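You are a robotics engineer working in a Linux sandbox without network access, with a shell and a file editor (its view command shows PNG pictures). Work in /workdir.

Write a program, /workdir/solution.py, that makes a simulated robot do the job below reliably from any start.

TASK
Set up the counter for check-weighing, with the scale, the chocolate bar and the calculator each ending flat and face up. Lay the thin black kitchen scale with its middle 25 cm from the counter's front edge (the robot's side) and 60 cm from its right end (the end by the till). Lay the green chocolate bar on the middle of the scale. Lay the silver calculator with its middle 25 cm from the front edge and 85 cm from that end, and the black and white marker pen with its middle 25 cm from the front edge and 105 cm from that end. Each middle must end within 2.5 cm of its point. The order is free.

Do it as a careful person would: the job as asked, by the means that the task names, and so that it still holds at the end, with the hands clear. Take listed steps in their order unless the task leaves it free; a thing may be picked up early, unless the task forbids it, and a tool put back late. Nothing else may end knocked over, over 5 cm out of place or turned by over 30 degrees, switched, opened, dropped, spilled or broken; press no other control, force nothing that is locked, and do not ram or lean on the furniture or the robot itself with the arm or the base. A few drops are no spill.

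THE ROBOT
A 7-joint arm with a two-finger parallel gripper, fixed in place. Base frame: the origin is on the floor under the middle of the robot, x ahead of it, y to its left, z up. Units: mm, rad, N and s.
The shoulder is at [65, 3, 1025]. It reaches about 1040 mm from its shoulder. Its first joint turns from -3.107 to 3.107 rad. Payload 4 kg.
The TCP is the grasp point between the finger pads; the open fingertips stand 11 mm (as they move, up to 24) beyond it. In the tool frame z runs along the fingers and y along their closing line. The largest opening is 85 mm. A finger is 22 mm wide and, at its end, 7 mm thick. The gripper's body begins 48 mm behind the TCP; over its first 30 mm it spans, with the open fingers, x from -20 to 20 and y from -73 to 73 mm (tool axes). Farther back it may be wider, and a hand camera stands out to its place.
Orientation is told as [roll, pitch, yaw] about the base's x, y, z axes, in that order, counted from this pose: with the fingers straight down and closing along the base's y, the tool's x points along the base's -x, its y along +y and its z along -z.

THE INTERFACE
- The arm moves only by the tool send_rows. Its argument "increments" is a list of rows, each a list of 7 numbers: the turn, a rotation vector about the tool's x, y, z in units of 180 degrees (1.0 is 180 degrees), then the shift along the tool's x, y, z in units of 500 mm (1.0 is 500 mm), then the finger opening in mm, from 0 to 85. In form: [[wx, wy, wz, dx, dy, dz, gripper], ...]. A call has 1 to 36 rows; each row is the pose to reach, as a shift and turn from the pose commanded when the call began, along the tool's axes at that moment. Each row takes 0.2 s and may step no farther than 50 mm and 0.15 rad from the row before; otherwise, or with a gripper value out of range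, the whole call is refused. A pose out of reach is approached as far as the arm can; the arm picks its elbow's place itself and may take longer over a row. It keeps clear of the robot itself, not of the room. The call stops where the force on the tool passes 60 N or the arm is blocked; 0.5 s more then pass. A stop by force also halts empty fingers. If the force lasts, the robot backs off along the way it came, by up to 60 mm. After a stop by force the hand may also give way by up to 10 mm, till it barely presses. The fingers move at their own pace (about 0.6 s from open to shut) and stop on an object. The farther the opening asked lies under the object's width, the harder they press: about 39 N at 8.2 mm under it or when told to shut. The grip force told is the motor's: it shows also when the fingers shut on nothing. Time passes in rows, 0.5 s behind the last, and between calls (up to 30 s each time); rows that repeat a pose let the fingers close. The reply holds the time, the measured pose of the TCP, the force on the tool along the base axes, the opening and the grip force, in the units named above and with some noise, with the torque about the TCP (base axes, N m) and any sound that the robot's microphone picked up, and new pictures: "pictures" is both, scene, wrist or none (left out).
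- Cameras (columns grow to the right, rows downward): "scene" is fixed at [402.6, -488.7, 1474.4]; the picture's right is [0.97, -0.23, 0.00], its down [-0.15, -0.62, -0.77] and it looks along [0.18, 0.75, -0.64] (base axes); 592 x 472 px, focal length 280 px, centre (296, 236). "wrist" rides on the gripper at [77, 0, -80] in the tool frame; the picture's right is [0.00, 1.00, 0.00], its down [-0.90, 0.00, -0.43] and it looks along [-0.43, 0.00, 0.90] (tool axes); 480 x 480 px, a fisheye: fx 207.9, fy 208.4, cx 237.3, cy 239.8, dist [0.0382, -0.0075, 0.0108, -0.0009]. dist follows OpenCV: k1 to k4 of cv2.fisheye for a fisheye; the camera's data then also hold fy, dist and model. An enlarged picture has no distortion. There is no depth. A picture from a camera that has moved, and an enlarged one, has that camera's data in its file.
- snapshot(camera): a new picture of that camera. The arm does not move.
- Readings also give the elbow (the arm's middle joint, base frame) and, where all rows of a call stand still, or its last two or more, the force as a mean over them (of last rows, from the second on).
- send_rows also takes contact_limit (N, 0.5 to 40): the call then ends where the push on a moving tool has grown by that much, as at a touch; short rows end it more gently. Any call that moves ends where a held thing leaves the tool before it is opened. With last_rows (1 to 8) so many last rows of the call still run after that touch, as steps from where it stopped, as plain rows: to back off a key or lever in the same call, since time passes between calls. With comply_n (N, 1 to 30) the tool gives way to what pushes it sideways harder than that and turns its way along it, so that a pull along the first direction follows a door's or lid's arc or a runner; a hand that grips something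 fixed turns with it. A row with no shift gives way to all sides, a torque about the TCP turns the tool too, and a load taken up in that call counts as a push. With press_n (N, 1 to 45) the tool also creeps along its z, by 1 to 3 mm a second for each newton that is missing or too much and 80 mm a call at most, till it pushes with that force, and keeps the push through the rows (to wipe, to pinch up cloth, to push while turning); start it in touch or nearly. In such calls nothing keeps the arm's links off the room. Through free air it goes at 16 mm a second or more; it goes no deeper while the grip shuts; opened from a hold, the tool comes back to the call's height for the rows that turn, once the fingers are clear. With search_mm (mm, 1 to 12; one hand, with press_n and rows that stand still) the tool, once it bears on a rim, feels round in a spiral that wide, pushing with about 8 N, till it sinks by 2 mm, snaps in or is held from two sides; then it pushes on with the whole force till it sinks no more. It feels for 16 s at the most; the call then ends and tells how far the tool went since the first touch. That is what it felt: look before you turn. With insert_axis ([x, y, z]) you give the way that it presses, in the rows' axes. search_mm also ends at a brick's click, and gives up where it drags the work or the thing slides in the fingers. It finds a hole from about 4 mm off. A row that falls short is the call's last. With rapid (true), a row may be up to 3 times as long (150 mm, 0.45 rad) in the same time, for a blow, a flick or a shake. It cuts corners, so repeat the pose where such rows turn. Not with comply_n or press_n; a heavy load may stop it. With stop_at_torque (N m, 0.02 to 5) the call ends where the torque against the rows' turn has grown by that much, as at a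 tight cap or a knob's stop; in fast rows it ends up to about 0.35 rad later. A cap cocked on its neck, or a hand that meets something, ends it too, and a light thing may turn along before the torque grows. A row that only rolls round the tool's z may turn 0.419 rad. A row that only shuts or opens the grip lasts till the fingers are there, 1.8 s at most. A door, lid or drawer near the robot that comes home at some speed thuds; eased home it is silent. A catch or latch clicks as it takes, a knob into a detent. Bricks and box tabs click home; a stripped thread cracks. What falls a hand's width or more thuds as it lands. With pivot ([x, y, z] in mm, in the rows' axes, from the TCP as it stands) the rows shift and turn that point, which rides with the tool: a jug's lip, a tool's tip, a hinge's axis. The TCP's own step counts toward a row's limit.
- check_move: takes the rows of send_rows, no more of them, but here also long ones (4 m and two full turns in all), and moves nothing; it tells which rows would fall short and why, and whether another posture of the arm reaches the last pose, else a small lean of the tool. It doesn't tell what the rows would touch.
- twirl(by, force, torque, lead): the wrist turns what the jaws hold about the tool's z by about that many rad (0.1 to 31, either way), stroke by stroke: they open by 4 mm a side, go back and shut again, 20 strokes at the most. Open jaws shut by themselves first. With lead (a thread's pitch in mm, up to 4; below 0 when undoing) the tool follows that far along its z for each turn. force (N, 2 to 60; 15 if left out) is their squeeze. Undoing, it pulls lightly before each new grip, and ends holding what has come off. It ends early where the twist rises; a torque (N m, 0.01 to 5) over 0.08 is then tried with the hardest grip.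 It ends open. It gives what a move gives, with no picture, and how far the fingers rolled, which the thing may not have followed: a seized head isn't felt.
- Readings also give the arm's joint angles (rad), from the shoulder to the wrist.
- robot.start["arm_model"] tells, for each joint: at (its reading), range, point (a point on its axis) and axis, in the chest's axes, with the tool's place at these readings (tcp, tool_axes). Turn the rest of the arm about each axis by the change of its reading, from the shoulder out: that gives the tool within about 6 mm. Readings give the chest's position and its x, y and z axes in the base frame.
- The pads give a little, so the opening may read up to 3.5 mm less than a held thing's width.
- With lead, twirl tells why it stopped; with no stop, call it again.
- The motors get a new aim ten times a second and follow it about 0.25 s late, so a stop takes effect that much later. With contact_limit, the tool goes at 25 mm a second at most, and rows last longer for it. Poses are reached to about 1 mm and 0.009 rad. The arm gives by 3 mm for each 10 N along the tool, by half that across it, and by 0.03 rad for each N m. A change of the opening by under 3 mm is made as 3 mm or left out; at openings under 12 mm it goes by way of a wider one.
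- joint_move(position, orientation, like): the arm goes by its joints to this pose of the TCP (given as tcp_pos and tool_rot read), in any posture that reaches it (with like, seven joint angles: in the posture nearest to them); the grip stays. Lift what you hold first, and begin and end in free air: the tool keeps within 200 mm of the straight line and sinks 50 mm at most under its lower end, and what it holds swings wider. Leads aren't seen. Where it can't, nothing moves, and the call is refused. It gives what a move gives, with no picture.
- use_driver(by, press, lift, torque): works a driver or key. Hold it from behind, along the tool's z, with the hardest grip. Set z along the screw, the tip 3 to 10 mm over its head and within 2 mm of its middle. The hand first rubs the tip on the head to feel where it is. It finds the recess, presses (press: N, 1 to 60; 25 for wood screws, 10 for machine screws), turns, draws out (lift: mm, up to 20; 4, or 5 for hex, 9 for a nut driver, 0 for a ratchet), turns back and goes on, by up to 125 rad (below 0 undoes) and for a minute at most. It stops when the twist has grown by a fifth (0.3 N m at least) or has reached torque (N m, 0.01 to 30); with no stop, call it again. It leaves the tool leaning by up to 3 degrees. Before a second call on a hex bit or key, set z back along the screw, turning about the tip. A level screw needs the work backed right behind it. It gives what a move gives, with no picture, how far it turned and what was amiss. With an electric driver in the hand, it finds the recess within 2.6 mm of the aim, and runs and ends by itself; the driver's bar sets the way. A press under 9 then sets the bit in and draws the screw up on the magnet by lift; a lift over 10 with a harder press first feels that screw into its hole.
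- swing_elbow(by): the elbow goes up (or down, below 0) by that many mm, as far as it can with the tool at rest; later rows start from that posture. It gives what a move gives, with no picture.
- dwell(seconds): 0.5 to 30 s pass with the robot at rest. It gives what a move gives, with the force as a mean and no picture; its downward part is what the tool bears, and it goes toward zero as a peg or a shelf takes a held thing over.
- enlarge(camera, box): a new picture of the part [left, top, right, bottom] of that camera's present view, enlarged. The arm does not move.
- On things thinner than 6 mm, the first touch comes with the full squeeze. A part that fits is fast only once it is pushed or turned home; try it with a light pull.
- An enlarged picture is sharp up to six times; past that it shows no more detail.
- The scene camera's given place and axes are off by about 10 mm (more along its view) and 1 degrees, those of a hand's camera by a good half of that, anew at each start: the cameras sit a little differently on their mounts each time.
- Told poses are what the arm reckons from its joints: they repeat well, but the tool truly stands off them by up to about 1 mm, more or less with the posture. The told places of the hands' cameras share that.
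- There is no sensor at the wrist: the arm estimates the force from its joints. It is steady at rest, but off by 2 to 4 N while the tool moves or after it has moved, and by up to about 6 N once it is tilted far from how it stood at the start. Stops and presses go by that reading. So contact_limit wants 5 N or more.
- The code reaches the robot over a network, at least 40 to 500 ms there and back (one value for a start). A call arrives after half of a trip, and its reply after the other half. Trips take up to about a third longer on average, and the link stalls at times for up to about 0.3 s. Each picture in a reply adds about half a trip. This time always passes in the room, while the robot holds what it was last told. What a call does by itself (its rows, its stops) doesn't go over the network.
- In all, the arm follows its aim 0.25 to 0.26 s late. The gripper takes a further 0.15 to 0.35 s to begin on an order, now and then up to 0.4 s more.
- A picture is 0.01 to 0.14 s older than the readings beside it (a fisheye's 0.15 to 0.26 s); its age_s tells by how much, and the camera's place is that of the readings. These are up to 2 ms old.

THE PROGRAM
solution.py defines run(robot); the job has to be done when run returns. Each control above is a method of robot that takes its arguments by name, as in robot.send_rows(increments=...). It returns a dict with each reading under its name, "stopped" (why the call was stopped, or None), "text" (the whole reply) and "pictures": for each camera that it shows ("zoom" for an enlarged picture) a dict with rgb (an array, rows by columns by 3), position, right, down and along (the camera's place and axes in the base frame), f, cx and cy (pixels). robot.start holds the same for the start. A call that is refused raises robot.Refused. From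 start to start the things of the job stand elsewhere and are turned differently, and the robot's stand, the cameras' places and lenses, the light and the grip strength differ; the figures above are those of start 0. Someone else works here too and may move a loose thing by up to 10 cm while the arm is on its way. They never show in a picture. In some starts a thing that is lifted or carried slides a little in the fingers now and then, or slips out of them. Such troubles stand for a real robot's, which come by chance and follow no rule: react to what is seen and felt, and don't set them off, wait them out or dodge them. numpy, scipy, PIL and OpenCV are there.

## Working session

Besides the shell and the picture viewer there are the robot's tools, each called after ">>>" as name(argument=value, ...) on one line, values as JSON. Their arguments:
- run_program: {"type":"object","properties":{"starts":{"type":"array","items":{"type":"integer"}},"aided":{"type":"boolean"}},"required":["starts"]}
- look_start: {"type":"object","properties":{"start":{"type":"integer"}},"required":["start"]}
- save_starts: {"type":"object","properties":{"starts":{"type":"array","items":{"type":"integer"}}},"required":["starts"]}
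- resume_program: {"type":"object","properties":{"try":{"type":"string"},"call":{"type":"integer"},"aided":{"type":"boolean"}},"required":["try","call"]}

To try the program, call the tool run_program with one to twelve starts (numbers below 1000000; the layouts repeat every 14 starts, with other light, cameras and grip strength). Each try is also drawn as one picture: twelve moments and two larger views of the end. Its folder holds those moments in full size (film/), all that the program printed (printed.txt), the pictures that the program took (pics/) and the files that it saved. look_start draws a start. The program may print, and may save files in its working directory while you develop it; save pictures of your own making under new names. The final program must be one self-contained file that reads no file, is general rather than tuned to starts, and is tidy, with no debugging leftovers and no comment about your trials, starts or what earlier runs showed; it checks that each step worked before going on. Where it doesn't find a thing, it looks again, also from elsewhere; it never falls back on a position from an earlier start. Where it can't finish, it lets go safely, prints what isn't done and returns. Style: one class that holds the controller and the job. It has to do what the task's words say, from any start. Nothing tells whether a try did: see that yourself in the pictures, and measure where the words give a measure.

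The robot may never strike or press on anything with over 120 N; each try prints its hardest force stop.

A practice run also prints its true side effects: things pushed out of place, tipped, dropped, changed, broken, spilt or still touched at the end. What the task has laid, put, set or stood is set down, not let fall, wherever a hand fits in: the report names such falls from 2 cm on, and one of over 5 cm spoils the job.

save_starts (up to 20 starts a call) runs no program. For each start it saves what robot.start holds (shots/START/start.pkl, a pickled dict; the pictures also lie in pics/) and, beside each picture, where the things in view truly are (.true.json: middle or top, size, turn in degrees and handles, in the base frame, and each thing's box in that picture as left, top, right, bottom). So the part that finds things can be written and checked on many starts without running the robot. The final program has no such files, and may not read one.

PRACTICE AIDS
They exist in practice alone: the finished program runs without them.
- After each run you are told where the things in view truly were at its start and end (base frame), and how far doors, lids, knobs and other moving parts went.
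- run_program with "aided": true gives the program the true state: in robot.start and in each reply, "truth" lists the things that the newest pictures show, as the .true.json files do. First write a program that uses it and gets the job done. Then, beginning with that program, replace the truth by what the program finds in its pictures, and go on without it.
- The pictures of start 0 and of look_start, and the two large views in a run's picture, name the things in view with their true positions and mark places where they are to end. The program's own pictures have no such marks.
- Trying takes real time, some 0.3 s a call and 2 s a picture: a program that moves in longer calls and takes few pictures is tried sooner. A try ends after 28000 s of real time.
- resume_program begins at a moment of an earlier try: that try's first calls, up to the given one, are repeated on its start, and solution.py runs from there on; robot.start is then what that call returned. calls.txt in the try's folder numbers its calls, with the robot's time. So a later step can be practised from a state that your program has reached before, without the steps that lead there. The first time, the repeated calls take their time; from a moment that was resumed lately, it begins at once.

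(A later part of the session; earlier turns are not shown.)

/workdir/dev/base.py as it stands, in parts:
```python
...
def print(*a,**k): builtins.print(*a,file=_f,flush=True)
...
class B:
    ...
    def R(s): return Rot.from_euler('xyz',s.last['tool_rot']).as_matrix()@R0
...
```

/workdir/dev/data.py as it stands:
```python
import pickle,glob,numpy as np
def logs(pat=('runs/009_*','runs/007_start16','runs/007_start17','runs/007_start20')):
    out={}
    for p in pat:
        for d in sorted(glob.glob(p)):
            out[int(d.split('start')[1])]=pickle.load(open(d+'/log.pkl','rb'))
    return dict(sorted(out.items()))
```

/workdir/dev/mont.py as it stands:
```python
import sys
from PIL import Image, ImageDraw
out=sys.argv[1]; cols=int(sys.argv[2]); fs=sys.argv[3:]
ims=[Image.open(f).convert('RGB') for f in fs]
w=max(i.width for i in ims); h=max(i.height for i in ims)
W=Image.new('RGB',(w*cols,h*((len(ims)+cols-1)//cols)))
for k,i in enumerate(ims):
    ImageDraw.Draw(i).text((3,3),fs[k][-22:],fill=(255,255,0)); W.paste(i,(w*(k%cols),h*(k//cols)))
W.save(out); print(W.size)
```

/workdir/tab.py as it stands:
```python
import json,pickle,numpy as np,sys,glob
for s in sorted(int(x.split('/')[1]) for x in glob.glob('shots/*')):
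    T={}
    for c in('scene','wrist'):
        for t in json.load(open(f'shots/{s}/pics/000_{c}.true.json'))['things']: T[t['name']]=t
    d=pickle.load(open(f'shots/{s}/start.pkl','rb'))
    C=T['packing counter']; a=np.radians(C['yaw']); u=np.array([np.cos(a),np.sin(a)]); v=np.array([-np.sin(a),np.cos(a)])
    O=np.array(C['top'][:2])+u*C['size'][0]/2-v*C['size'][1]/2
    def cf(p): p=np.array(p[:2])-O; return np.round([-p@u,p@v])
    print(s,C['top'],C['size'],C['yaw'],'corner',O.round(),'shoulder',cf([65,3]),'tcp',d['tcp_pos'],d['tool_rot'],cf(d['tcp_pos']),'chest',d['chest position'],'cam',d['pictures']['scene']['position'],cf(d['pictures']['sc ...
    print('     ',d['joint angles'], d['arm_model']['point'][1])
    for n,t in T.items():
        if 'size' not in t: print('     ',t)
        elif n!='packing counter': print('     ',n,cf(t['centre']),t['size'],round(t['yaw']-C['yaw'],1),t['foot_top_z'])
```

```bash
cd /workdir; python3 tab.py; grep 'marker pen' runs/009*/dbg.txt; python3 -c "
import cv2,scipy,numpy;print(cv2.__version__,scipy.__version__,numpy.__version__)"
```

```text
0 [576.0, 541.0, 920.0] [1510.0, 800.0] -45.0 corner [ 827. -276.] shoulder [ 736. -342.] tcp [365.9, 89.2, 1213.3] [0.002, -0.002, 0.0] [584. -68.] chest [0.0, -0.0, 1024.8] cam [ 402.6 -488.7 1474.4] [ 150. -451.] 279.9
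      [2.131, -0.332, 1.349, 1.318, 0.34, 1.88, 2.454] [64.5, 2.9, 0.0]
      kitchen scale [564. 335.] [170.0, 220.0, 18.0] 0.0 [920.0, 938.0]
      chocolate bar [362.  72.] [165.0, 76.0, 13.0] 0.0 [920.0, 933.0]
      calculator [859. 126.] [100.0, 145.0, 20.0] 0.0 [920.0, 940.0]
      marker pen [1100.  145.] [135.0, 20.0, 18.0] 0.0 [920.0, 938.0]
1 [576.0, 541.0, 920.0] [1510.0, 800.0] -45.0 corner [ 827. -276.] shoulder [ 736. -342.] tcp [375.0, -31.6, 1166.7] [-0.002, 0.0, 0.002] [ 492. -147.] chest [-0.0, 0.0, 1024.7] cam [ 395.5  495.  1625.4] [850. 240.] 259.3
      [-2.115, -0.496, -1.22, 1.44, -0.483, 1.85, -2.346] [55.4, 2.8, 0.0]
      kitchen scale [457. 134.] [170.0, 220.0, 18.0] 0.0 [920.0, 938.0]
      chocolate bar [215.  46.] [165.0, 76.0, 13.0] 0.0 [920.0, 933.0]
      calculator [842.  87.] [100.0, 145.0, 20.0] 0.0 [920.0, 940.0]
      marker pen [999. 124.] [135.0, 20.0, 18.0] 0.0 [920.0, 938.0]
      {'name': 'kitchen scale tare button', 'centre': [577.0, 43.0, 939.0], 'handles': [[577.0, 43.0, 941.0]], 'moves': 'slides', 'axis': [0.0, 0.0, -1.0], 'now': -0.0, 'shut_open': [0.0, 2.0], 'box': [271, 297, 279, 304]}
2 [576.0, 470.0, 920.0] [1510.0, 800.0] -45.0 corner [ 827. -347.] shoulder [ 786. -292.] tcp [372.9, 49.2, 1187.1] [-0.002, 0.0, 0.002] [601. -41.] chest [-0.0, 0.0, 1024.7] cam [ 403.4 -490.  1468.2] [ 198. -401.] 244.6
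      [2.044, -0.445, 1.237, 1.419, 0.438, 1.852, 2.433] [64.8, 2.4, 0.0]
      kitchen scale [576. 121.] [170.0, 220.0, 18.0] 0.0 [920.0, 938.0]
      chocolate bar [241.  88.] [165.0, 76.0, 13.0] 0.0 [920.0, 933.0]
      calculator [841.  89.] [100.0, 145.0, 20.0] 0.0 [920.0, 940.0]
      marker pen [1038.  128.] [135.0, 20.0, 18.0] 0.0 [920.0, 938.0]
      {'name': 'kitchen scale tare button', 'centre': [483.0, 46.0, 939.0], 'handles': [[483.0, 46.0, 941.0]], 'moves': 'slides', 'axis': [0.0, 0.0, -1.0], 'now': -0.0, 'shut_open': [0.0, 2.0], 'box': [234, 251, 243, 260]}
      {'name': 'stationery drawer', 'centre': [358.0, 267.0, 828.0], 'handles': [[267.0, 175.0, 828.0]], 'moves': 'slides', 'axis': [-0.71, -0.71, 0.0], 'now': 0.0, 'shut_open': [0.0, 250.0], 'box': [236, 73, 395, 221]}
3 [611.0, 506.0, 920.0] [1510.0, 800.0] -45.0 corner [ 862. -311.] shoulder [ 785. -342.] tcp [221.5, 303.8, 1123.5] [0.0, 0.0, 0.002] [887. -18.] chest [-0.1, 0.1, 1024.5] cam [  49.5  644.8 1624.9] [1250.  101.] 285.8
      [1.077, 0.072, 0.0, 1.536, 0.0, 1.534, 2.065] [64.7, -2.5, 0.0]
      kitchen scale [674. 122.] [170.0, 220.0, 18.0] 0.0 [920.0, 938.0]
      chocolate bar [382. 183.] [165.0, 76.0, 13.0] 0.0 [920.0, 933.0]
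      calculator [855. 136.] [100.0, 145.0, 20.0] 0.0 [920.0, 940.0]
      marker pen [988. 138.] [135.0, 20.0, 18.0] 0.0 [920.0, 938.0]
      {'name': 'kitchen scale tare button', 'centre': [450.0, 152.0, 939.0], 'handles': [[450.0, 152.0, 941.0]], 'moves': 'slides', 'axis': [0.0, 0.0, -1.0], 'now': -0.0, 'shut_open': [0.0, 2.0]}
      {'name': 'stationery drawer', 'centre': [394.0, 302.0, 828.0], 'handles': [[302.0, 210.0, 828.0]], 'moves': 'slides', 'axis': [-0.71, -0.71, 0.0], 'now': 0.0, 'shut_open': [0.0, 250.0], 'box': [160, 157, 289, 282]}
4 [576.0, 541.0, 920.0] [1510.0, 800.0] -45.0 corner [ 827. -276.] shoulder [ 736. -342.] tcp [8.4, 376.1, 1095.5] [-0.002, 0.0, 0.002] [1040. -118.] chest [-0.0, -0.0, 1024.8] cam [ 217.4  645.8 1629.8] [1083.  221.] 230.3
      [1.703, 0.161, 0.0, 1.522, 0.0, 1.461, 1.44] [65.3, 0.7, 0.0]
      kitchen scale [673. 167.] [170.0, 220.0, 18.0] 0.0 [920.0, 938.0]
      chocolate bar [185. 113.] [165.0, 76.0, 13.0] 0.0 [920.0, 933.0]
      calculator [894. 103.] [100.0, 145.0, 20.0] 0.0 [920.0, 940.0]
      marker pen [1130.   77.] [135.0, 20.0, 18.0] 0.0 [920.0, 938.0]
      {'name': 'spares drawer', 'centre': [37.0, 659.0, 828.0], 'handles': [[-55.0, 567.0, 828.0]], 'moves': 'slides', 'axis': [-0.71, -0.71, 0.0], 'now': 0.0, 'shut_open': [0.0, 250.0], 'box': [259, 68, 458, 263]}
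      {'name': 'stationery drawer', 'centre': [358.0, 337.0, 828.0], 'handles': [[266.0, 245.0, 828.0]], 'moves': 'slides', 'axis': [-0.71, -0.71, 0.0], 'now': 0.0, 'shut_open': [0.0, 250.0], 'box': [150, 247, 269, 349]}
5 [541.0, 506.0, 920.0] [1510.0, 800.0] -45.0 corner [ 792. -311.] shoulder [ 736. -292.] tcp [272.1, 259.6, 1184.0] [0.0, 0.0, 0.002] [771.  36.] chest [-0.0, 0.2, 1024.9] cam [ 217.7  645.6 1629.8] [1082.  270.] 259.2
      [0.908, 0.058, 0.03, 1.358, -0.002, 1.726, 2.264] [64.2, -3.3, 0.0]
      kitchen scale [672. 145.] [170.0, 220.0, 18.0] 0.0 [920.0, 938.0]
      chocolate bar [387. 220.] [165.0, 76.0, 13.0] 0.0 [920.0, 933.0]
      calculator [900. 115.] [100.0, 145.0, 20.0] 0.0 [920.0, 940.0]
      marker pen [1092.  121.] [135.0, 20.0, 18.0] 0.0 [920.0, 938.0]
      {'name': 'kitchen scale tare button', 'centre': [397.0, 168.0, 939.0], 'handles': [[397.0, 168.0, 941.0]], 'moves': 'slides', 'axis': [0.0, 0.0, -1.0], 'now': -0.0, 'shut_open': [0.0, 2.0], 'box': [179, 254, 189, 263]}
      {'name': 'stationery drawer', 'centre': [323.0, 302.0, 828.0], 'handles': [[231.0, 210.0, 828.0]], 'moves': 'slides', 'axis': [-0.71, -0.71, 0.0], 'now': 0.0, 'shut_open': [0.0, 250.0], 'box': [188, 137, 242, 193]}
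6 [576.0, -612.0, 920.0] [1510.0, 800.0] -135.0 corner [-241. -863.] shoulder [ 829. -396.] tcp [414.8, -199.2, 1095.8] [-0.002, 0.002, 0.0] [933.  -6.] chest [-0.0, -0.1, 1024.7] cam [ 224.2  636.2 1479.8] [1389. -731.] 288.1
      [-0.03, 0.244, 0.641, 1.457, -0.143, 1.489, -2.473] [59.8, -5.4, 0.0]
      kitchen scale [592. 167.] [170.0, 220.0, 18.0] 0.0 [920.0, 938.0]
      chocolate bar [225. 309.] [165.0, 76.0, 13.0] 0.0 [920.0, 933.0]
      calculator [930.  78.] [100.0, 145.0, 20.0] 0.0 [920.0, 940.0]
      marker pen [1244.  108.] [135.0, 20.0, 18.0] 0.0 [920.0, 938.0]
      {'name': 'stationery drawer', 'centre': [373.0, -394.0, 828.0], 'handles': [[281.0, -302.0, 828.0]], 'moves': 'slides', 'axis': [-0.71, 0.71, 0.0], 'now': 0.0, 'shut_open': [0.0, 250.0], 'box': [57, 43, 255, 219]}
      {'name': 'spares drawer', 'centre': [694.0, -72.0, 828.0], 'handles': [[602.0, 20.0, 828.0]], 'moves': 'slides', 'axis': [-0.71, 0.71, 0.0], 'now': 0.0, 'shut_open': [0.0, 250.0], 'box': [257, 215, 351, 300]}
      {'name': 'kitchen scale tare button', 'centre': [196.0, -541.0, 939.0], 'handles': [[196.0, -541.0, 941.0]], 'moves': 'slides', 'axis': [0.0, 0.0, -1.0], 'now': -0.0, 'shut_open': [0.0, 2.0], 'box': [14, 87, 19, 96]}
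7 [611.0, 577.0, 920.0] [1510.0, 800.0] -45.0 corner [ 862. -240.] shoulder [ 735. -392.] tcp [375.1, 18.2, 1176.5] [-0.003, 0.003, -0.002] [ 527. -162.] chest [0.1, -0.0, 1024.8] cam [ 226.8 -638.5 1477.1] [ 167. -731.] 225.2
      [1.925, -0.438, 1.243, 1.457, 0.428, 1.817, 2.534] [65.0, 1.9, 0.0]
      kitchen scale [672. 218.] [170.0, 220.0, 18.0] 0.0 [920.0, 938.0]
      chocolate bar [278. 199.] [165.0, 76.0, 13.0] 0.0 [920.0, 933.0]
      calculator [865. 104.] [100.0, 145.0, 20.0] 0.0 [920.0, 940.0]
      marker pen [1018.  109.] [135.0, 20.0, 18.0] 0.0 [920.0, 938.0]
      {'name': 'kitchen scale tare button', 'centre': [519.0, 290.0, 939.0], 'handles': [[519.0, 290.0, 941.0]], 'moves': 'slides', 'axis': [0.0, 0.0, -1.0], 'now': -0.0, 'shut_open': [0.0, 2.0], 'box': [360, 267, 368, 275]}
8 [611.0, 577.0, 920.0] [1510.0, 800.0] -45.0 corner [ 862. -240.] shoulder [ 735. -392.] tcp [287.8, 242.3, 1123.8] [0.0, 0.0, 0.002] [747. -65.] chest [0.1, -0.1, 1024.8] cam [ 403.9 -490.5 1467.9] [ 147. -501.] 238.2
      [0.808, 0.044, -0.003, 1.566, 0.0, 1.534, 2.332] [63.9, -3.7, 0.0]
      kitchen scale [698. 317.] [170.0, 220.0, 18.0] 0.0 [920.0, 938.0]
      chocolate bar [180.  26.] [165.0, 76.0, 13.0] 0.0 [920.0, 933.0]
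      calculator [807.  79.] [100.0, 145.0, 20.0] 0.0 [920.0, 940.0]
      marker pen [1031.   90.] [135.0, 20.0, 18.0] 0.0 [920.0, 938.0]
      {'name': 'stationery drawer', 'centre': [394.0, 373.0, 828.0], 'handles': [[302.0, 281.0, 828.0]], 'moves': 'slides', 'axis': [-0.71, -0.71, 0.0], 'now': 0.0, 'shut_open': [0.0, 250.0], 'box': [194, 119, 370, 281]}
      {'name': 'kitchen scale tare button', 'centre': [571.0, 378.0, 939.0], 'handles': [[571.0, 378.0, 941.0]], 'moves': 'slides', 'axis': [0.0, 0.0, -1.0], 'now': -0.0, 'shut_open': [0.0, 2.0], 'box': [299, 336, 308, 343]}
9 [576.0, 541.0, 920.0] [1510.0, 800.0] -45.0 corner [ 827. -276.] shoulder [ 736. -342.] tcp [296.4, 351.4, 1096.0] [0.0, 0.0, -0.002] [819.  68.] chest [0.1, -0.0, 1024.9] cam [ 394.   645.6 1625.9] [958. 345.] 202.3
      [1.033, 0.264, 0.08, 1.389, -0.021, 1.491, 2.185] [64.6, -2.8, 0.0]
      kitchen scale [737. 183.] [170.0, 220.0, 18.0] 0.0 [920.0, 938.0]
      chocolate bar [281.  30.] [165.0, 76.0, 13.0] 0.0 [920.0, 933.0]
      calculator [928. 123.] [100.0, 145.0, 20.0] 0.0 [920.0, 940.0]
      marker pen [1097.   85.] [135.0, 20.0, 18.0] 0.0 [920.0, 938.0]
      {'name': 'kitchen scale tare button', 'centre': [413.0, 276.0, 939.0], 'handles': [[413.0, 276.0, 941.0]], 'moves': 'slides', 'axis': [0.0, 0.0, -1.0], 'now': -0.0, 'shut_open': [0.0, 2.0], 'box': [173, 281, 186, 292]}
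      {'name': 'stationery drawer', 'centre': [359.0, 337.0, 828.0], 'handles': [[267.0, 245.0, 828.0]], 'moves': 'slides', 'axis': [-0.71, -0.71, 0.0], 'now': 0.0, 'shut_open': [0.0, 250.0], 'box': [146, 142, 201, 206]}
10 [611.0, 577.0, 920.0] [1510.0, 800.0] -45.0 corner [ 862. -240.] shoulder [ 735. -392.] tcp [171.4, 395.4, 1096.5] [0.0, -0.002, 0.002] [937. -39.] chest [-0.1, 0.1, 1025.0] cam [ 402.3 -489.1 1473.9] [ 149. -501.] 298.5
      [1.292, 0.234, -0.002, 1.426, 0.002, 1.48, 1.85] [65.2, -1.5, 0.0]
      kitchen scale [611. 318.] [170.0, 220.0, 18.0] 0.0 [920.0, 938.0]
      chocolate bar [285. 249.] [165.0, 76.0, 13.0] 0.0 [920.0, 933.0]
      calculator [771. 115.] [100.0, 145.0, 20.0] 0.0 [920.0, 940.0]
      marker pen [1089.   79.] [135.0, 20.0, 18.0] 0.0 [920.0, 938.0]
      {'name': 'stationery drawer', 'centre': [394.0, 373.0, 828.0], 'handles': [[302.0, 281.0, 828.0]], 'moves': 'slides', 'axis': [-0.71, -0.71, 0.0], 'now': 0.0, 'shut_open': [0.0, 250.0], 'box': [159, 185, 282, 303]}
      {'name': 'spares drawer', 'centre': [72.0, 694.0, 828.0], 'handles': [[-20.0, 602.0, 828.0]], 'moves': 'slides', 'axis': [-0.71, -0.71, 0.0], 'now': 0.0, 'shut_open': [0.0, 250.0], 'box': [263, -3, 486, 210]}
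11 [576.0, 612.0, 920.0] [1510.0, 800.0] -45.0 corner [ 827. -205.] shoulder [ 686. -392.] tcp [372.4, 53.6, 1128.0] [0.0, 0.0, 0.002] [ 504. -139.] chest [-0.1, -0.1, 1024.9] cam [  53.7  651.8 1624.5] [1152.   59.] 198.4
      [1.95, -0.398, 1.292, 1.618, 0.382, 1.634, 2.487] [65.0, 2.0, 0.0]
      kitchen scale [544. 124.] [170.0, 220.0, 18.0] 0.0 [920.0, 938.0]
      chocolate bar [269. 104.] [165.0, 76.0, 13.0] 0.0 [920.0, 933.0]
      calculator [923. 174.] [100.0, 145.0, 20.0] 0.0 [920.0, 940.0]
      marker pen [1162.  154.] [135.0, 20.0, 18.0] 0.0 [920.0, 938.0]
      {'name': 'kitchen scale tare button', 'centre': [508.0, 167.0, 939.0], 'handles': [[508.0, 167.0, 941.0]], 'moves': 'slides', 'axis': [0.0, 0.0, -1.0], 'now': -0.0, 'shut_open': [0.0, 2.0], 'box': [299, 281, 309, 291]}
      {'name': 'cleaning drawer', 'centre': [680.0, 87.0, 828.0], 'handles': [[588.0, -5.0, 828.0]], 'moves': 'slides', 'axis': [-0.71, -0.71, 0.0], 'now': 0.0, 'shut_open': [0.0, 250.0], 'box': [161, 225, 303, 344]}
12 [576.0, 541.0, 920.0] [1510.0, 800.0] -45.0 corner [ 827. -276.] shoulder [ 736. -342.] tcp [378.7, 229.3, 1158.7] [0.0, 0.0, 0.002] [674.  40.] chest [-0.0, -0.1, 1024.6] cam [ 395.4  497.2 1629.9] [852. 241.] 215.7
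      [0.541, 0.194, -0.103, 1.281, 0.019, 1.667, 2.503] [62.8, -4.6, 0.0]
      kitchen scale [659. 205.] [170.0, 220.0, 18.0] 0.0 [920.0, 938.0]
      chocolate bar [201. 103.] [165.0, 76.0, 13.0] 0.0 [920.0, 933.0]
      calculator [949.  54.] [100.0, 145.0, 20.0] 0.0 [920.0, 940.0]
      marker pen [1173.   73.] [135.0, 20.0, 18.0] 0.0 [920.0, 938.0]
      {'name': 'kitchen scale tare button', 'centre': [484.0, 236.0, 939.0], 'handles': [[484.0, 236.0, 941.0]], 'moves': 'slides', 'axis': [0.0, 0.0, -1.0], 'now': -0.0, 'shut_open': [0.0, 2.0], 'box': [232, 258, 243, 268]}
      {'name': 'stationery drawer', 'centre': [358.0, 337.0, 828.0], 'handles': [[266.0, 245.0, 828.0]], 'moves': 'slides', 'axis': [-0.71, -0.71, 0.0], 'now': 0.0, 'shut_open': [0.0, 250.0], 'box': [216, 103, 282, 165]}
13 [576.0, 541.0, 920.0] [1510.0, 800.0] -45.0 corner [ 827. -276.] shoulder [ 736. -342.] tcp [128.5, 353.8, 1189.5] [0.002, 0.0, 0.002] [939. -49.] chest [0.0, 0.0, 1024.9] cam [ 395.7  645.8 1625.1] [957. 347.] 233.0
      [1.405, 0.119, 0.035, 1.271, -0.003, 1.751, 1.772] [65.3, -0.9, 0.0]
      kitchen scale [713. 250.] [170.0, 220.0, 18.0] 0.0 [920.0, 938.0]
      chocolate bar [266. 153.] [165.0, 76.0, 13.0] 0.0 [920.0, 933.0]
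      calculator [914. 160.] [100.0, 145.0, 20.0] 0.0 [920.0, 940.0]
      marker pen [1096.  144.] [135.0, 20.0, 18.0] 0.0 [920.0, 938.0]
      {'name': 'stationery drawer', 'centre': [358.0, 337.0, 828.0], 'handles': [[266.0, 245.0, 828.0]], 'moves': 'slides', 'axis': [-0.71, -0.71, 0.0], 'now': 0.0, 'shut_open': [0.0, 250.0], 'box': [157, 180, 271, 291]}
runs/009_start0/dbg.txt:look marker pen 2.4 [ 0.1 -0.1  0.2] [1.426, 0.255, 0.007, 1.618, 0.002, 0.813, -0.003] 1432.1 None
runs/009_start0/dbg.txt:hover marker pen 2.4 [-0.4 -0.2 -0.1] [1.347, 0.806, -0.173, 0.878, 0.12, 1.471, 0.88] 1317.1 None
runs/009_start1/dbg.txt:look marker pen 2.8 [-0.4 -0.1 -0.5] [2.082, 0.099, 0.883, 1.848, -0.157, 0.784, 0.157] 1442.9 None
runs/009_start1/dbg.txt:hover marker pen 3.6 [-0.6 -0.3 -0.4] [1.414, 0.6, 0.22, 1.262, -0.127, 1.295, 1.162] 1371.0 None
runs/009_start10/dbg.txt:look marker pen 4.3 [ 1.2  0.9 -1.8] [1.735, 0.222, 0.396, 1.681, -0.145, 0.813, 0.129] 1435.0 None
runs/009_start10/dbg.txt:hover marker pen 3.6 [0.1 0.6 0.6] [1.494, 0.731, 0.164, 1.012, -0.112, 1.4, 1.002] 1336.9 None
runs/009_start11/dbg.txt:look marker pen 3.8 [0.8 0.3 0.9] [1.454, 0.534, -0.07, 1.192, 0.047, 0.967, -0.031] 1387.0 None
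runs/009_start11/dbg.txt:hover marker pen 3.1 [-0.6  0.1  1.1] [1.286, 1.004, -0.358, 0.559, 0.024, 1.388, 0.906] 1253.1 None
runs/009_start12/dbg.txt:look marker pen 5.5 [-2.2 -0.3  0.2] [1.724, 0.239, 0.169, 1.641, -0.063, 0.817, 0.056] 1433.0 None
runs/009_start12/dbg.txt:hover marker pen 2.6 [0.4 0.1 0.7] [1.587, 0.773, 0.003, 0.927, -0.007, 1.443, 0.777] 1326.0 None
runs/009_start13/dbg.txt:look marker pen 2.4 [ 0.4 -0.4  0.4] [1.415, 0.248, 0.005, 1.625, -0.007, 0.82, 0.01] 1432.9 None
runs/009_start13/dbg.txt:hover marker pen 2.4 [-0.6 -0.1 -0.1] [1.346, 0.792, -0.171, 0.908, 0.122, 1.454, 0.88] 1321.1 None
runs/009_start4/dbg.txt:look marker pen 3.2 [ 0.4 -0.8 -0.2] [1.431, 0.185, -0.12, 1.712, 0.044, 0.798, -0.035] 1438.9 None
runs/009_start4/dbg.txt:hover marker pen 2.4 [-0.5  0.4  0.8] [1.414, 0.712, -0.25, 1.068, 0.168, 1.375, 0.721] 1344.1 None
runs/009_start5/dbg.txt:look marker pen 1.8 [109.1 -58.3  -2.6] [3.067, -0.421, 1.655, 1.78, 0.278, 0.984, 0.407] 1412.0 None
runs/009_start5/dbg.txt:hover marker pen 0.8 [ 103.6 -128.2   82.3] [3.065, -0.422, 1.653, 1.78, 0.278, 0.984, 0.41] 1411.1 None
runs/009_start7/dbg.txt:look marker pen 2.8 [0.2 0.7 0.5] [1.386, 0.182, 0.119, 1.712, -0.044, 0.799, 0.038] 1438.2 None
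runs/009_start7/dbg.txt:hover marker pen 2.5 [0.6 0.  0.5] [1.248, 0.705, -0.086, 1.063, 0.056, 1.377, 1.031] 1345.0 None
runs/009_start8/dbg.txt:look marker pen 3.6 [ 1.2  0.1 -0.3] [1.602, 0.159, 0.33, 1.747, -0.099, 0.796, 0.094] 1439.9 None
runs/009_start8/dbg.txt:hover marker pen 2.9 [ 0.4  0.3 -0.3] [1.398, 0.674, 0.14, 1.122, -0.086, 1.351, 1.084] 1352.9 None
runs/009_start9/dbg.txt:look marker pen 3.0 [0.3 0.4 1.2] [1.316, 0.148, -0.183, 1.754, 0.049, 0.787, -0.042] 1440.9 None
runs/009_start9/dbg.txt:hover marker pen 2.5 [-0.5 -0.1 -0.5] [1.323, 0.686, -0.309, 1.134, 0.195, 1.356, 0.749] 1352.0 None
4.12.0 1.16.1 2.3.5
```

```bash
cd /workdir; ls runs/009_start8/pics; python3 dev/mont.py /tmp/m.png 4 runs/009_start8/pics/*wrist.png; python3 - <<'E'
import sys; sys.path.insert(0,'dev')
from data import *
L=logs()
t,r,l=L[8][1]
print({k:v for k,v in r['pictures']['wrist'].items() if k!='rgb'})
print(r['truth'][:3])
print(L[8][0][1]['arm_model'])
E
```

```text
000_scene.json
000_scene.png
000_wrist.json
000_wrist.png
002_wrist.json
002_wrist.png
005_wrist.json
005_wrist.png
008_wrist.json
008_wrist.png
010_wrist.json
010_wrist.png
013_wrist.json
013_wrist.png
016_wrist.json
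016_wrist.png
018_wrist.json
018_wrist.png
022_wrist.json
022_wrist.png
027_wrist.json
027_wrist.png
031_wrist.json
031_wrist.png
036_wrist.json
036_wrist.png
038_wrist.json
038_wrist.png
042_wrist.json
042_wrist.png
044_wrist.json
044_wrist.png
(1920, 1920)
{'position': array([ 456.5,  349.3, 1294.3]), 'right': array([ 0.6627, -0.7489, -0.0037]), 'down': array([-0.7481, -0.6622,  0.0439]), 'along': array([-0.0353, -0.0264, -0.999 ]), 'f': 207.9, 'cx': 237.3, 'cy': 239.8, 'fy': 208.4, 'dist': array([ 0.0382, -0.0075,  0.0108, -0.0009]), 'model': 'fisheye', 'age_s': 0.252}
[{'name': 'kitchen scale', 'centre': [593.0, 478.0, 929.0], 'size': [170.0, 220.0, 18.0], 'yaw': -45.0, 'tilt': 0, 'foot_top_z': [920.0, 938.0]}, {'name': 'packing counter', 'top': [611.0, 577.0, 920.0], 'size': [1510.0, 800.0], 'yaw': -45.0}, {'name': 'chocolate bar', 'centre': [753.0, -94.0, 926.0], 'size': [165.0, 76.0, 13.0], 'yaw': -45.0, 'tilt': 0, 'foot_top_z': [920.0, 933.0]}]
{'at': [0.80756, 0.04381, -0.00419, 1.56486, -0.00035, 1.53345, 2.33141], 'range': [[-3.05433, 3.05433], [-2.19911, 2.19911], [-3.05433, 3.05433], [0.03491, 2.53073], [-3.05433, 3.05433], [-2.04204, 2.04204], [-3.05433, 3.05433]], 'point': [[60.0, 0.0, -128.4], [63.9, -3.7, 0.0], [74.9, -1.5, 210.2], [76.6, 9.6, 420.4], [215.3, 165.1, 412.5], [288.0, 242.0, 408.5], [287.8, 242.1, 241.0]], 'axis': [[0.0, 0.0, 1.0], [-0.7226, 0.6912, 0.0], [-0.0302, -0.0316, -0.999], [-0.7255, 0.6882, 0.0002], [-0.6877, -0.725, 0.0378], [-0.7255, 0.6882, 0.0006], [0.0007, -0.0001, 1.0]], 'slides': [False, False, False, False, False, False, False], 'tcp': [287.7, 242.1, 99.0], 'tool_axes': [[-1.0, -0.0016, 0.0007], [-0.0016, 1.0, 0.0001], [-0.0007, 0.0001, -1.0]]}
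```

View /tmp/m.png

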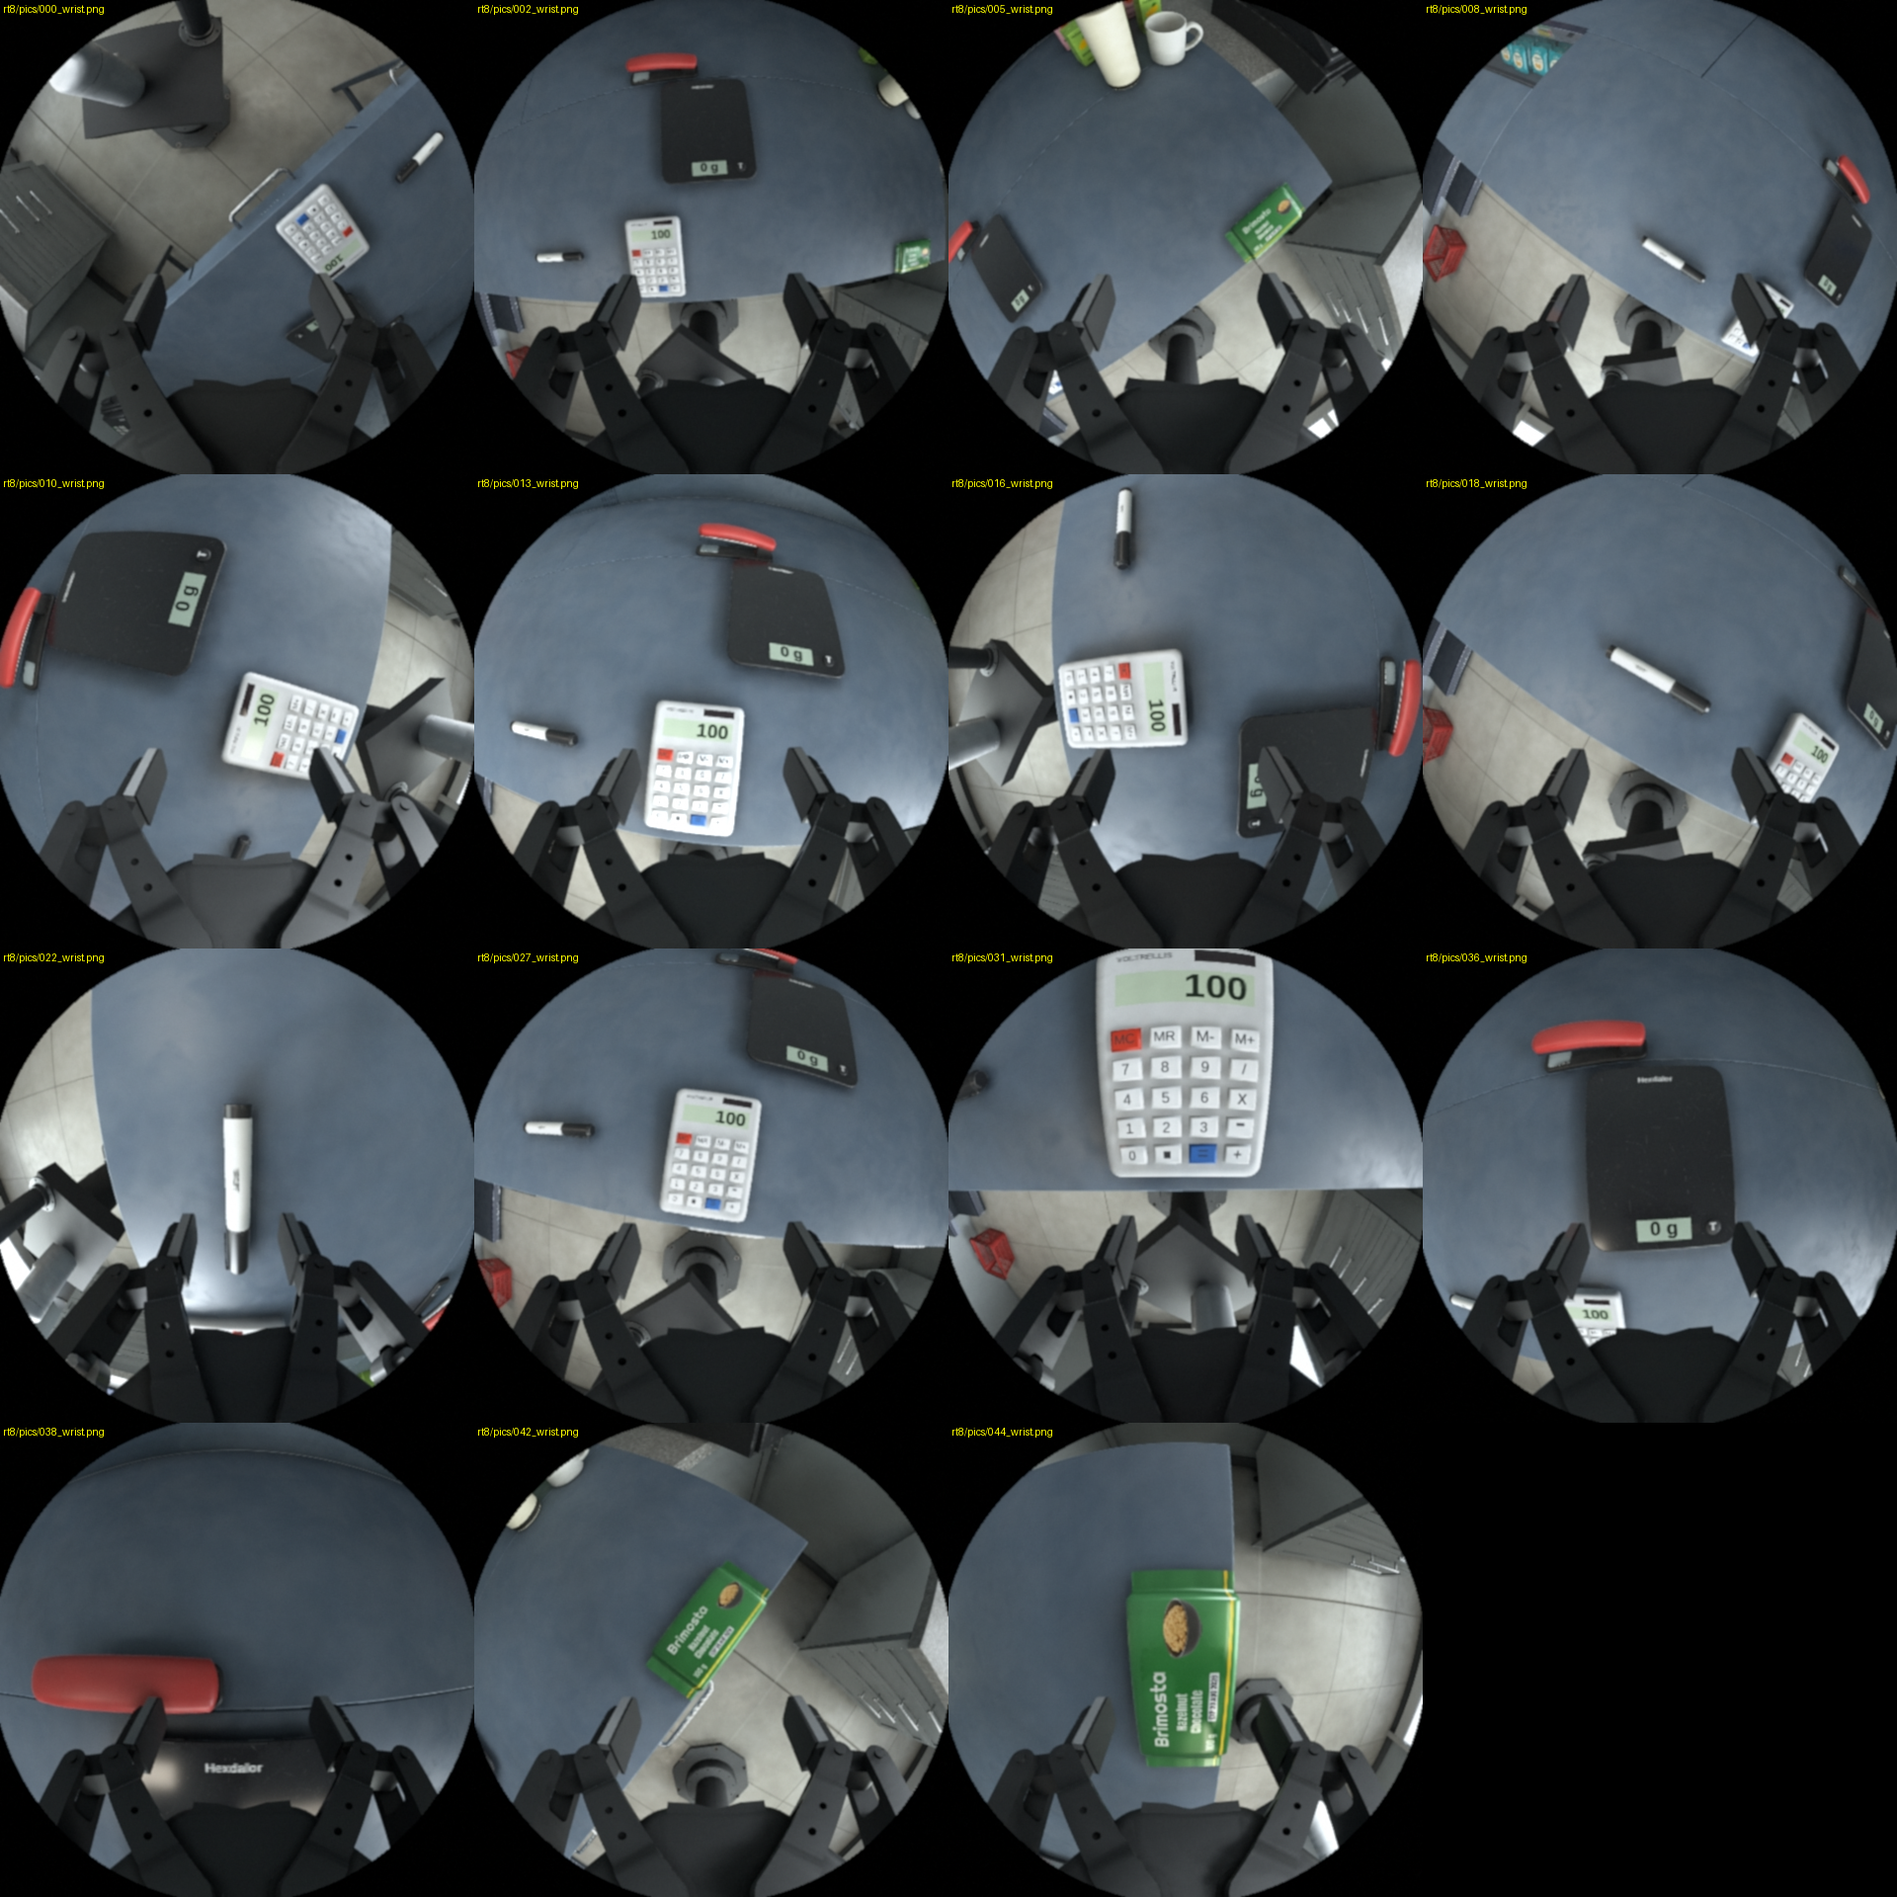

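```bash
cd /workdir; cat > dev/v1.py <<'E'
import sys; sys.path.insert(0,'dev')
from data import *
import cv2
from scipy.spatial.transform import Rotation as Rot
L=logs()
def rays(pic):
    h,w=pic['rgb'].shape[:2]
    x,y=np.meshgrid((np.arange(w)-pic['cx'])/pic['f'],(np.arange(h)-pic['cy'])/pic['fy'])
    r=np.hypot(x,y)+1e-9; t=np.linspace(0,1.5,300)
    th=np.interp(r,t*np.polyval([*pic['dist'][::-1],1],t*t),t)
    return np.dstack([x/r*np.sin(th),y/r*np.sin(th),np.cos(th)])
out=[]
for s in (0,1,4,5,9,10,12,13,16,17,20,7):
  for tagw in sys.argv[1:]:
    T={t['name']:t for _,r,_ in L[s] for t in r['truth']}
    C=T['packing counter']; a=np.radians(C['yaw']); F=Rot.from_euler('z',a).as_matrix(); O=np.array(C['top'])+F@[755,-400,0]
    tag,r,l=[x for x in L[s] if x[0]==tagw][0]
    pic=r['pictures']['wrist']; R=F.T@np.c_[pic['right'],pic['down'],pic['along']]; c=F.T@(pic['position']-O)
    ry=rays(pic); d=ry@R.T; hit=c+d*(-c[2]/np.minimum(d[...,2:],-1e-3))
    on=(hit[...,0]<-15)&(hit[...,0]>-1450)&(hit[...,1]>15)&(hit[...,1]<700)&(ry[...,2]>np.cos(1.06))
    on[275:]&=False
    lg=np.log(cv2.GaussianBlur(pic['rgb'].astype(np.float32),(0,0),0.8)+4)
    f=np.dstack([lg.mean(2),lg[...,2]-lg[...,0],lg[...,1]-(lg[...,0]+lg[...,2])/2])
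    x,y=ry[...,0],ry[...,1]
    A=np.dstack([x**i*y**j for i in range(3) for j in range(3-i)])
    a_,b_=A[on][::23],f[on][::23]
    res=b_-np.median(b_[b_[:,1]>np.median(b_[:,1])],axis=0)
    for k in range(8):
        w=1/(1+((res/[0.15,0.04,0.04])**2).sum(1))
        co=np.linalg.lstsq(a_*w[:,None],b_*w[:,None],rcond=None)[0]; res=b_-a_@co
    D=f-A@co
    im=np.hstack([pic['rgb'][...,::-1]]+[cv2.cvtColor(np.clip(128+D[...,k]*g,0,255).astype(np.uint8),cv2.COLOR_GRAY2BGR) for k,g in ((0,128),(1,400))])
    out.append(cv2.resize(im,None,fx=.66,fy=.66,interpolation=cv2.INTER_AREA))
cv2.imwrite('/tmp/m.png',np.vstack([np.hstack(out[i:i+2]) for i in range(0,len(out),2)]))
E
python3 dev/v1.py 'look calculator'
```

```text
(no output)
```

View /tmp/m.png

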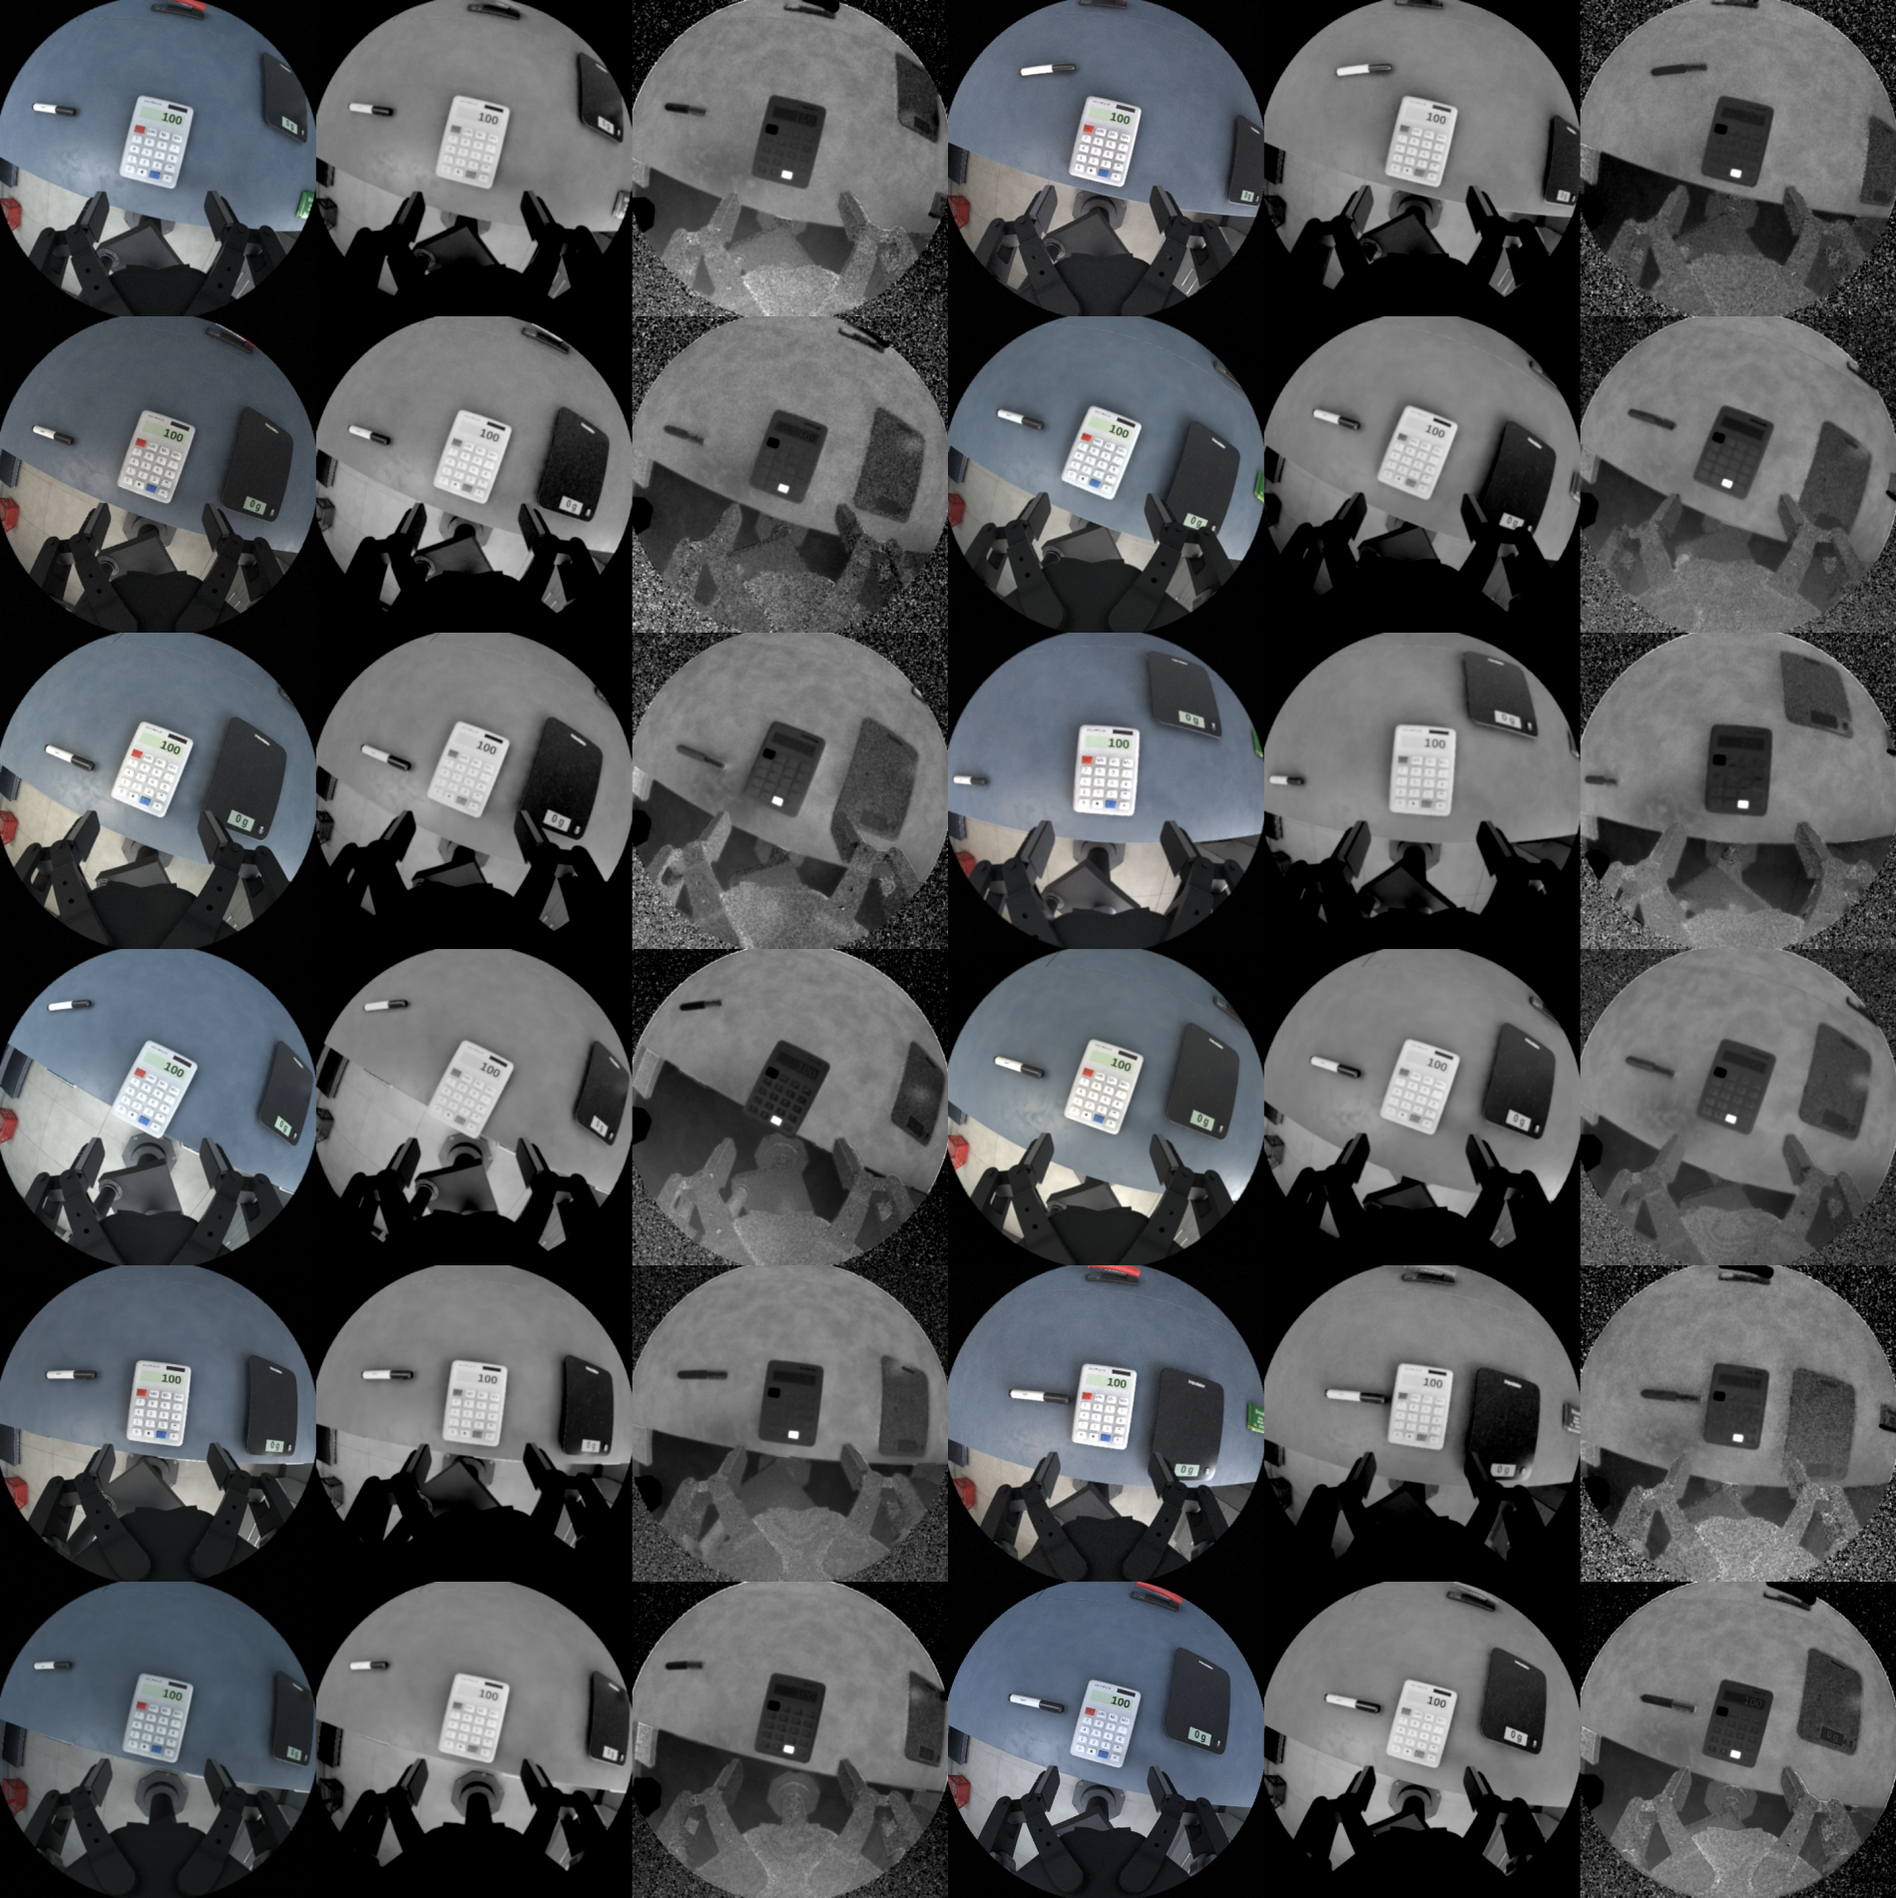

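```bash
cd /workdir; cat > dev/v2.py <<'E'
import sys; sys.path.insert(0,'dev')
from data import *
import cv2, itertools
from scipy.spatial.transform import Rotation as Rot
L=logs()
def ext(w): return 24.5-13.2*((w-12)/73)**2
def hand(w):
    tip=ext(w); g=w/2
    # each solid: two rectangles (z, half x, y from, y to)
    s=[((tip,11,g,g+8),(tip-38,11,g,g+14)),
       ((tip-38,14,g-2,g+15),(tip-62,14,g+5,g+32)),
       ((tip-42,20,g-3,g+14),(-80,20,5,25)),
       ((tip-62,14,g+5,g+32),(-95,14,25,66)),
       ((-70,36,0,40),(-100,38,0,42))]
    return [np.array([[sx*x,sy*y,z] for z,x,y0,y1 in q for y in (y0,y1) for sx in (-1,1)]) for q in s for sy in (-1,1)]
def proj(pic,q):
    r=np.hypot(q[...,0],q[...,1])+1e-9; t=np.arctan2(r,q[...,2]); s=t*np.polyval([*pic['dist'][::-1],1],t*t)/r
    return np.stack([q[...,0]*s*pic['f']+pic['cx'],q[...,1]*s*pic['fy']+pic['cy']],-1)
out=[]
for s,tagw in ((0,'look calculator'),(1,'hover marker pen'),(4,'hover calculator'),(9,'look calculator'),(10,'hover marker pen'),(12,'hover calculator'),(13,'cal0'),(7,'hover marker pen')):
    tag,r,l=[x for x in L[s] if x[0]==tagw][0]
    pic=r['pictures']['wrist']; Rc=np.c_[pic['right'],pic['down'],pic['along']]
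    Rt=Rot.from_euler('xyz',l['tool_rot']).as_matrix()@np.diag([-1.,1,-1])
    im=np.ascontiguousarray((255*(pic['rgb'][...,::-1]/255.)**.6).astype(np.uint8))
    for b in hand(l['grip_width']):
        pts=np.concatenate([np.linspace(p,q,6) for p,q in itertools.combinations(b,2)])
        px=proj(pic,(pts@Rt.T+l['tcp_pos']-pic['position'])@Rc)
        cv2.polylines(im,[cv2.convexHull(px.round().astype(np.int32))],True,(0,255,255),1)
    out.append(im)
cv2.imwrite('/tmp/m.png',np.vstack([np.hstack(out[i:i+4]) for i in range(0,len(out),4)]))
E
python3 dev/v2.py
```

```text
(no output)
```

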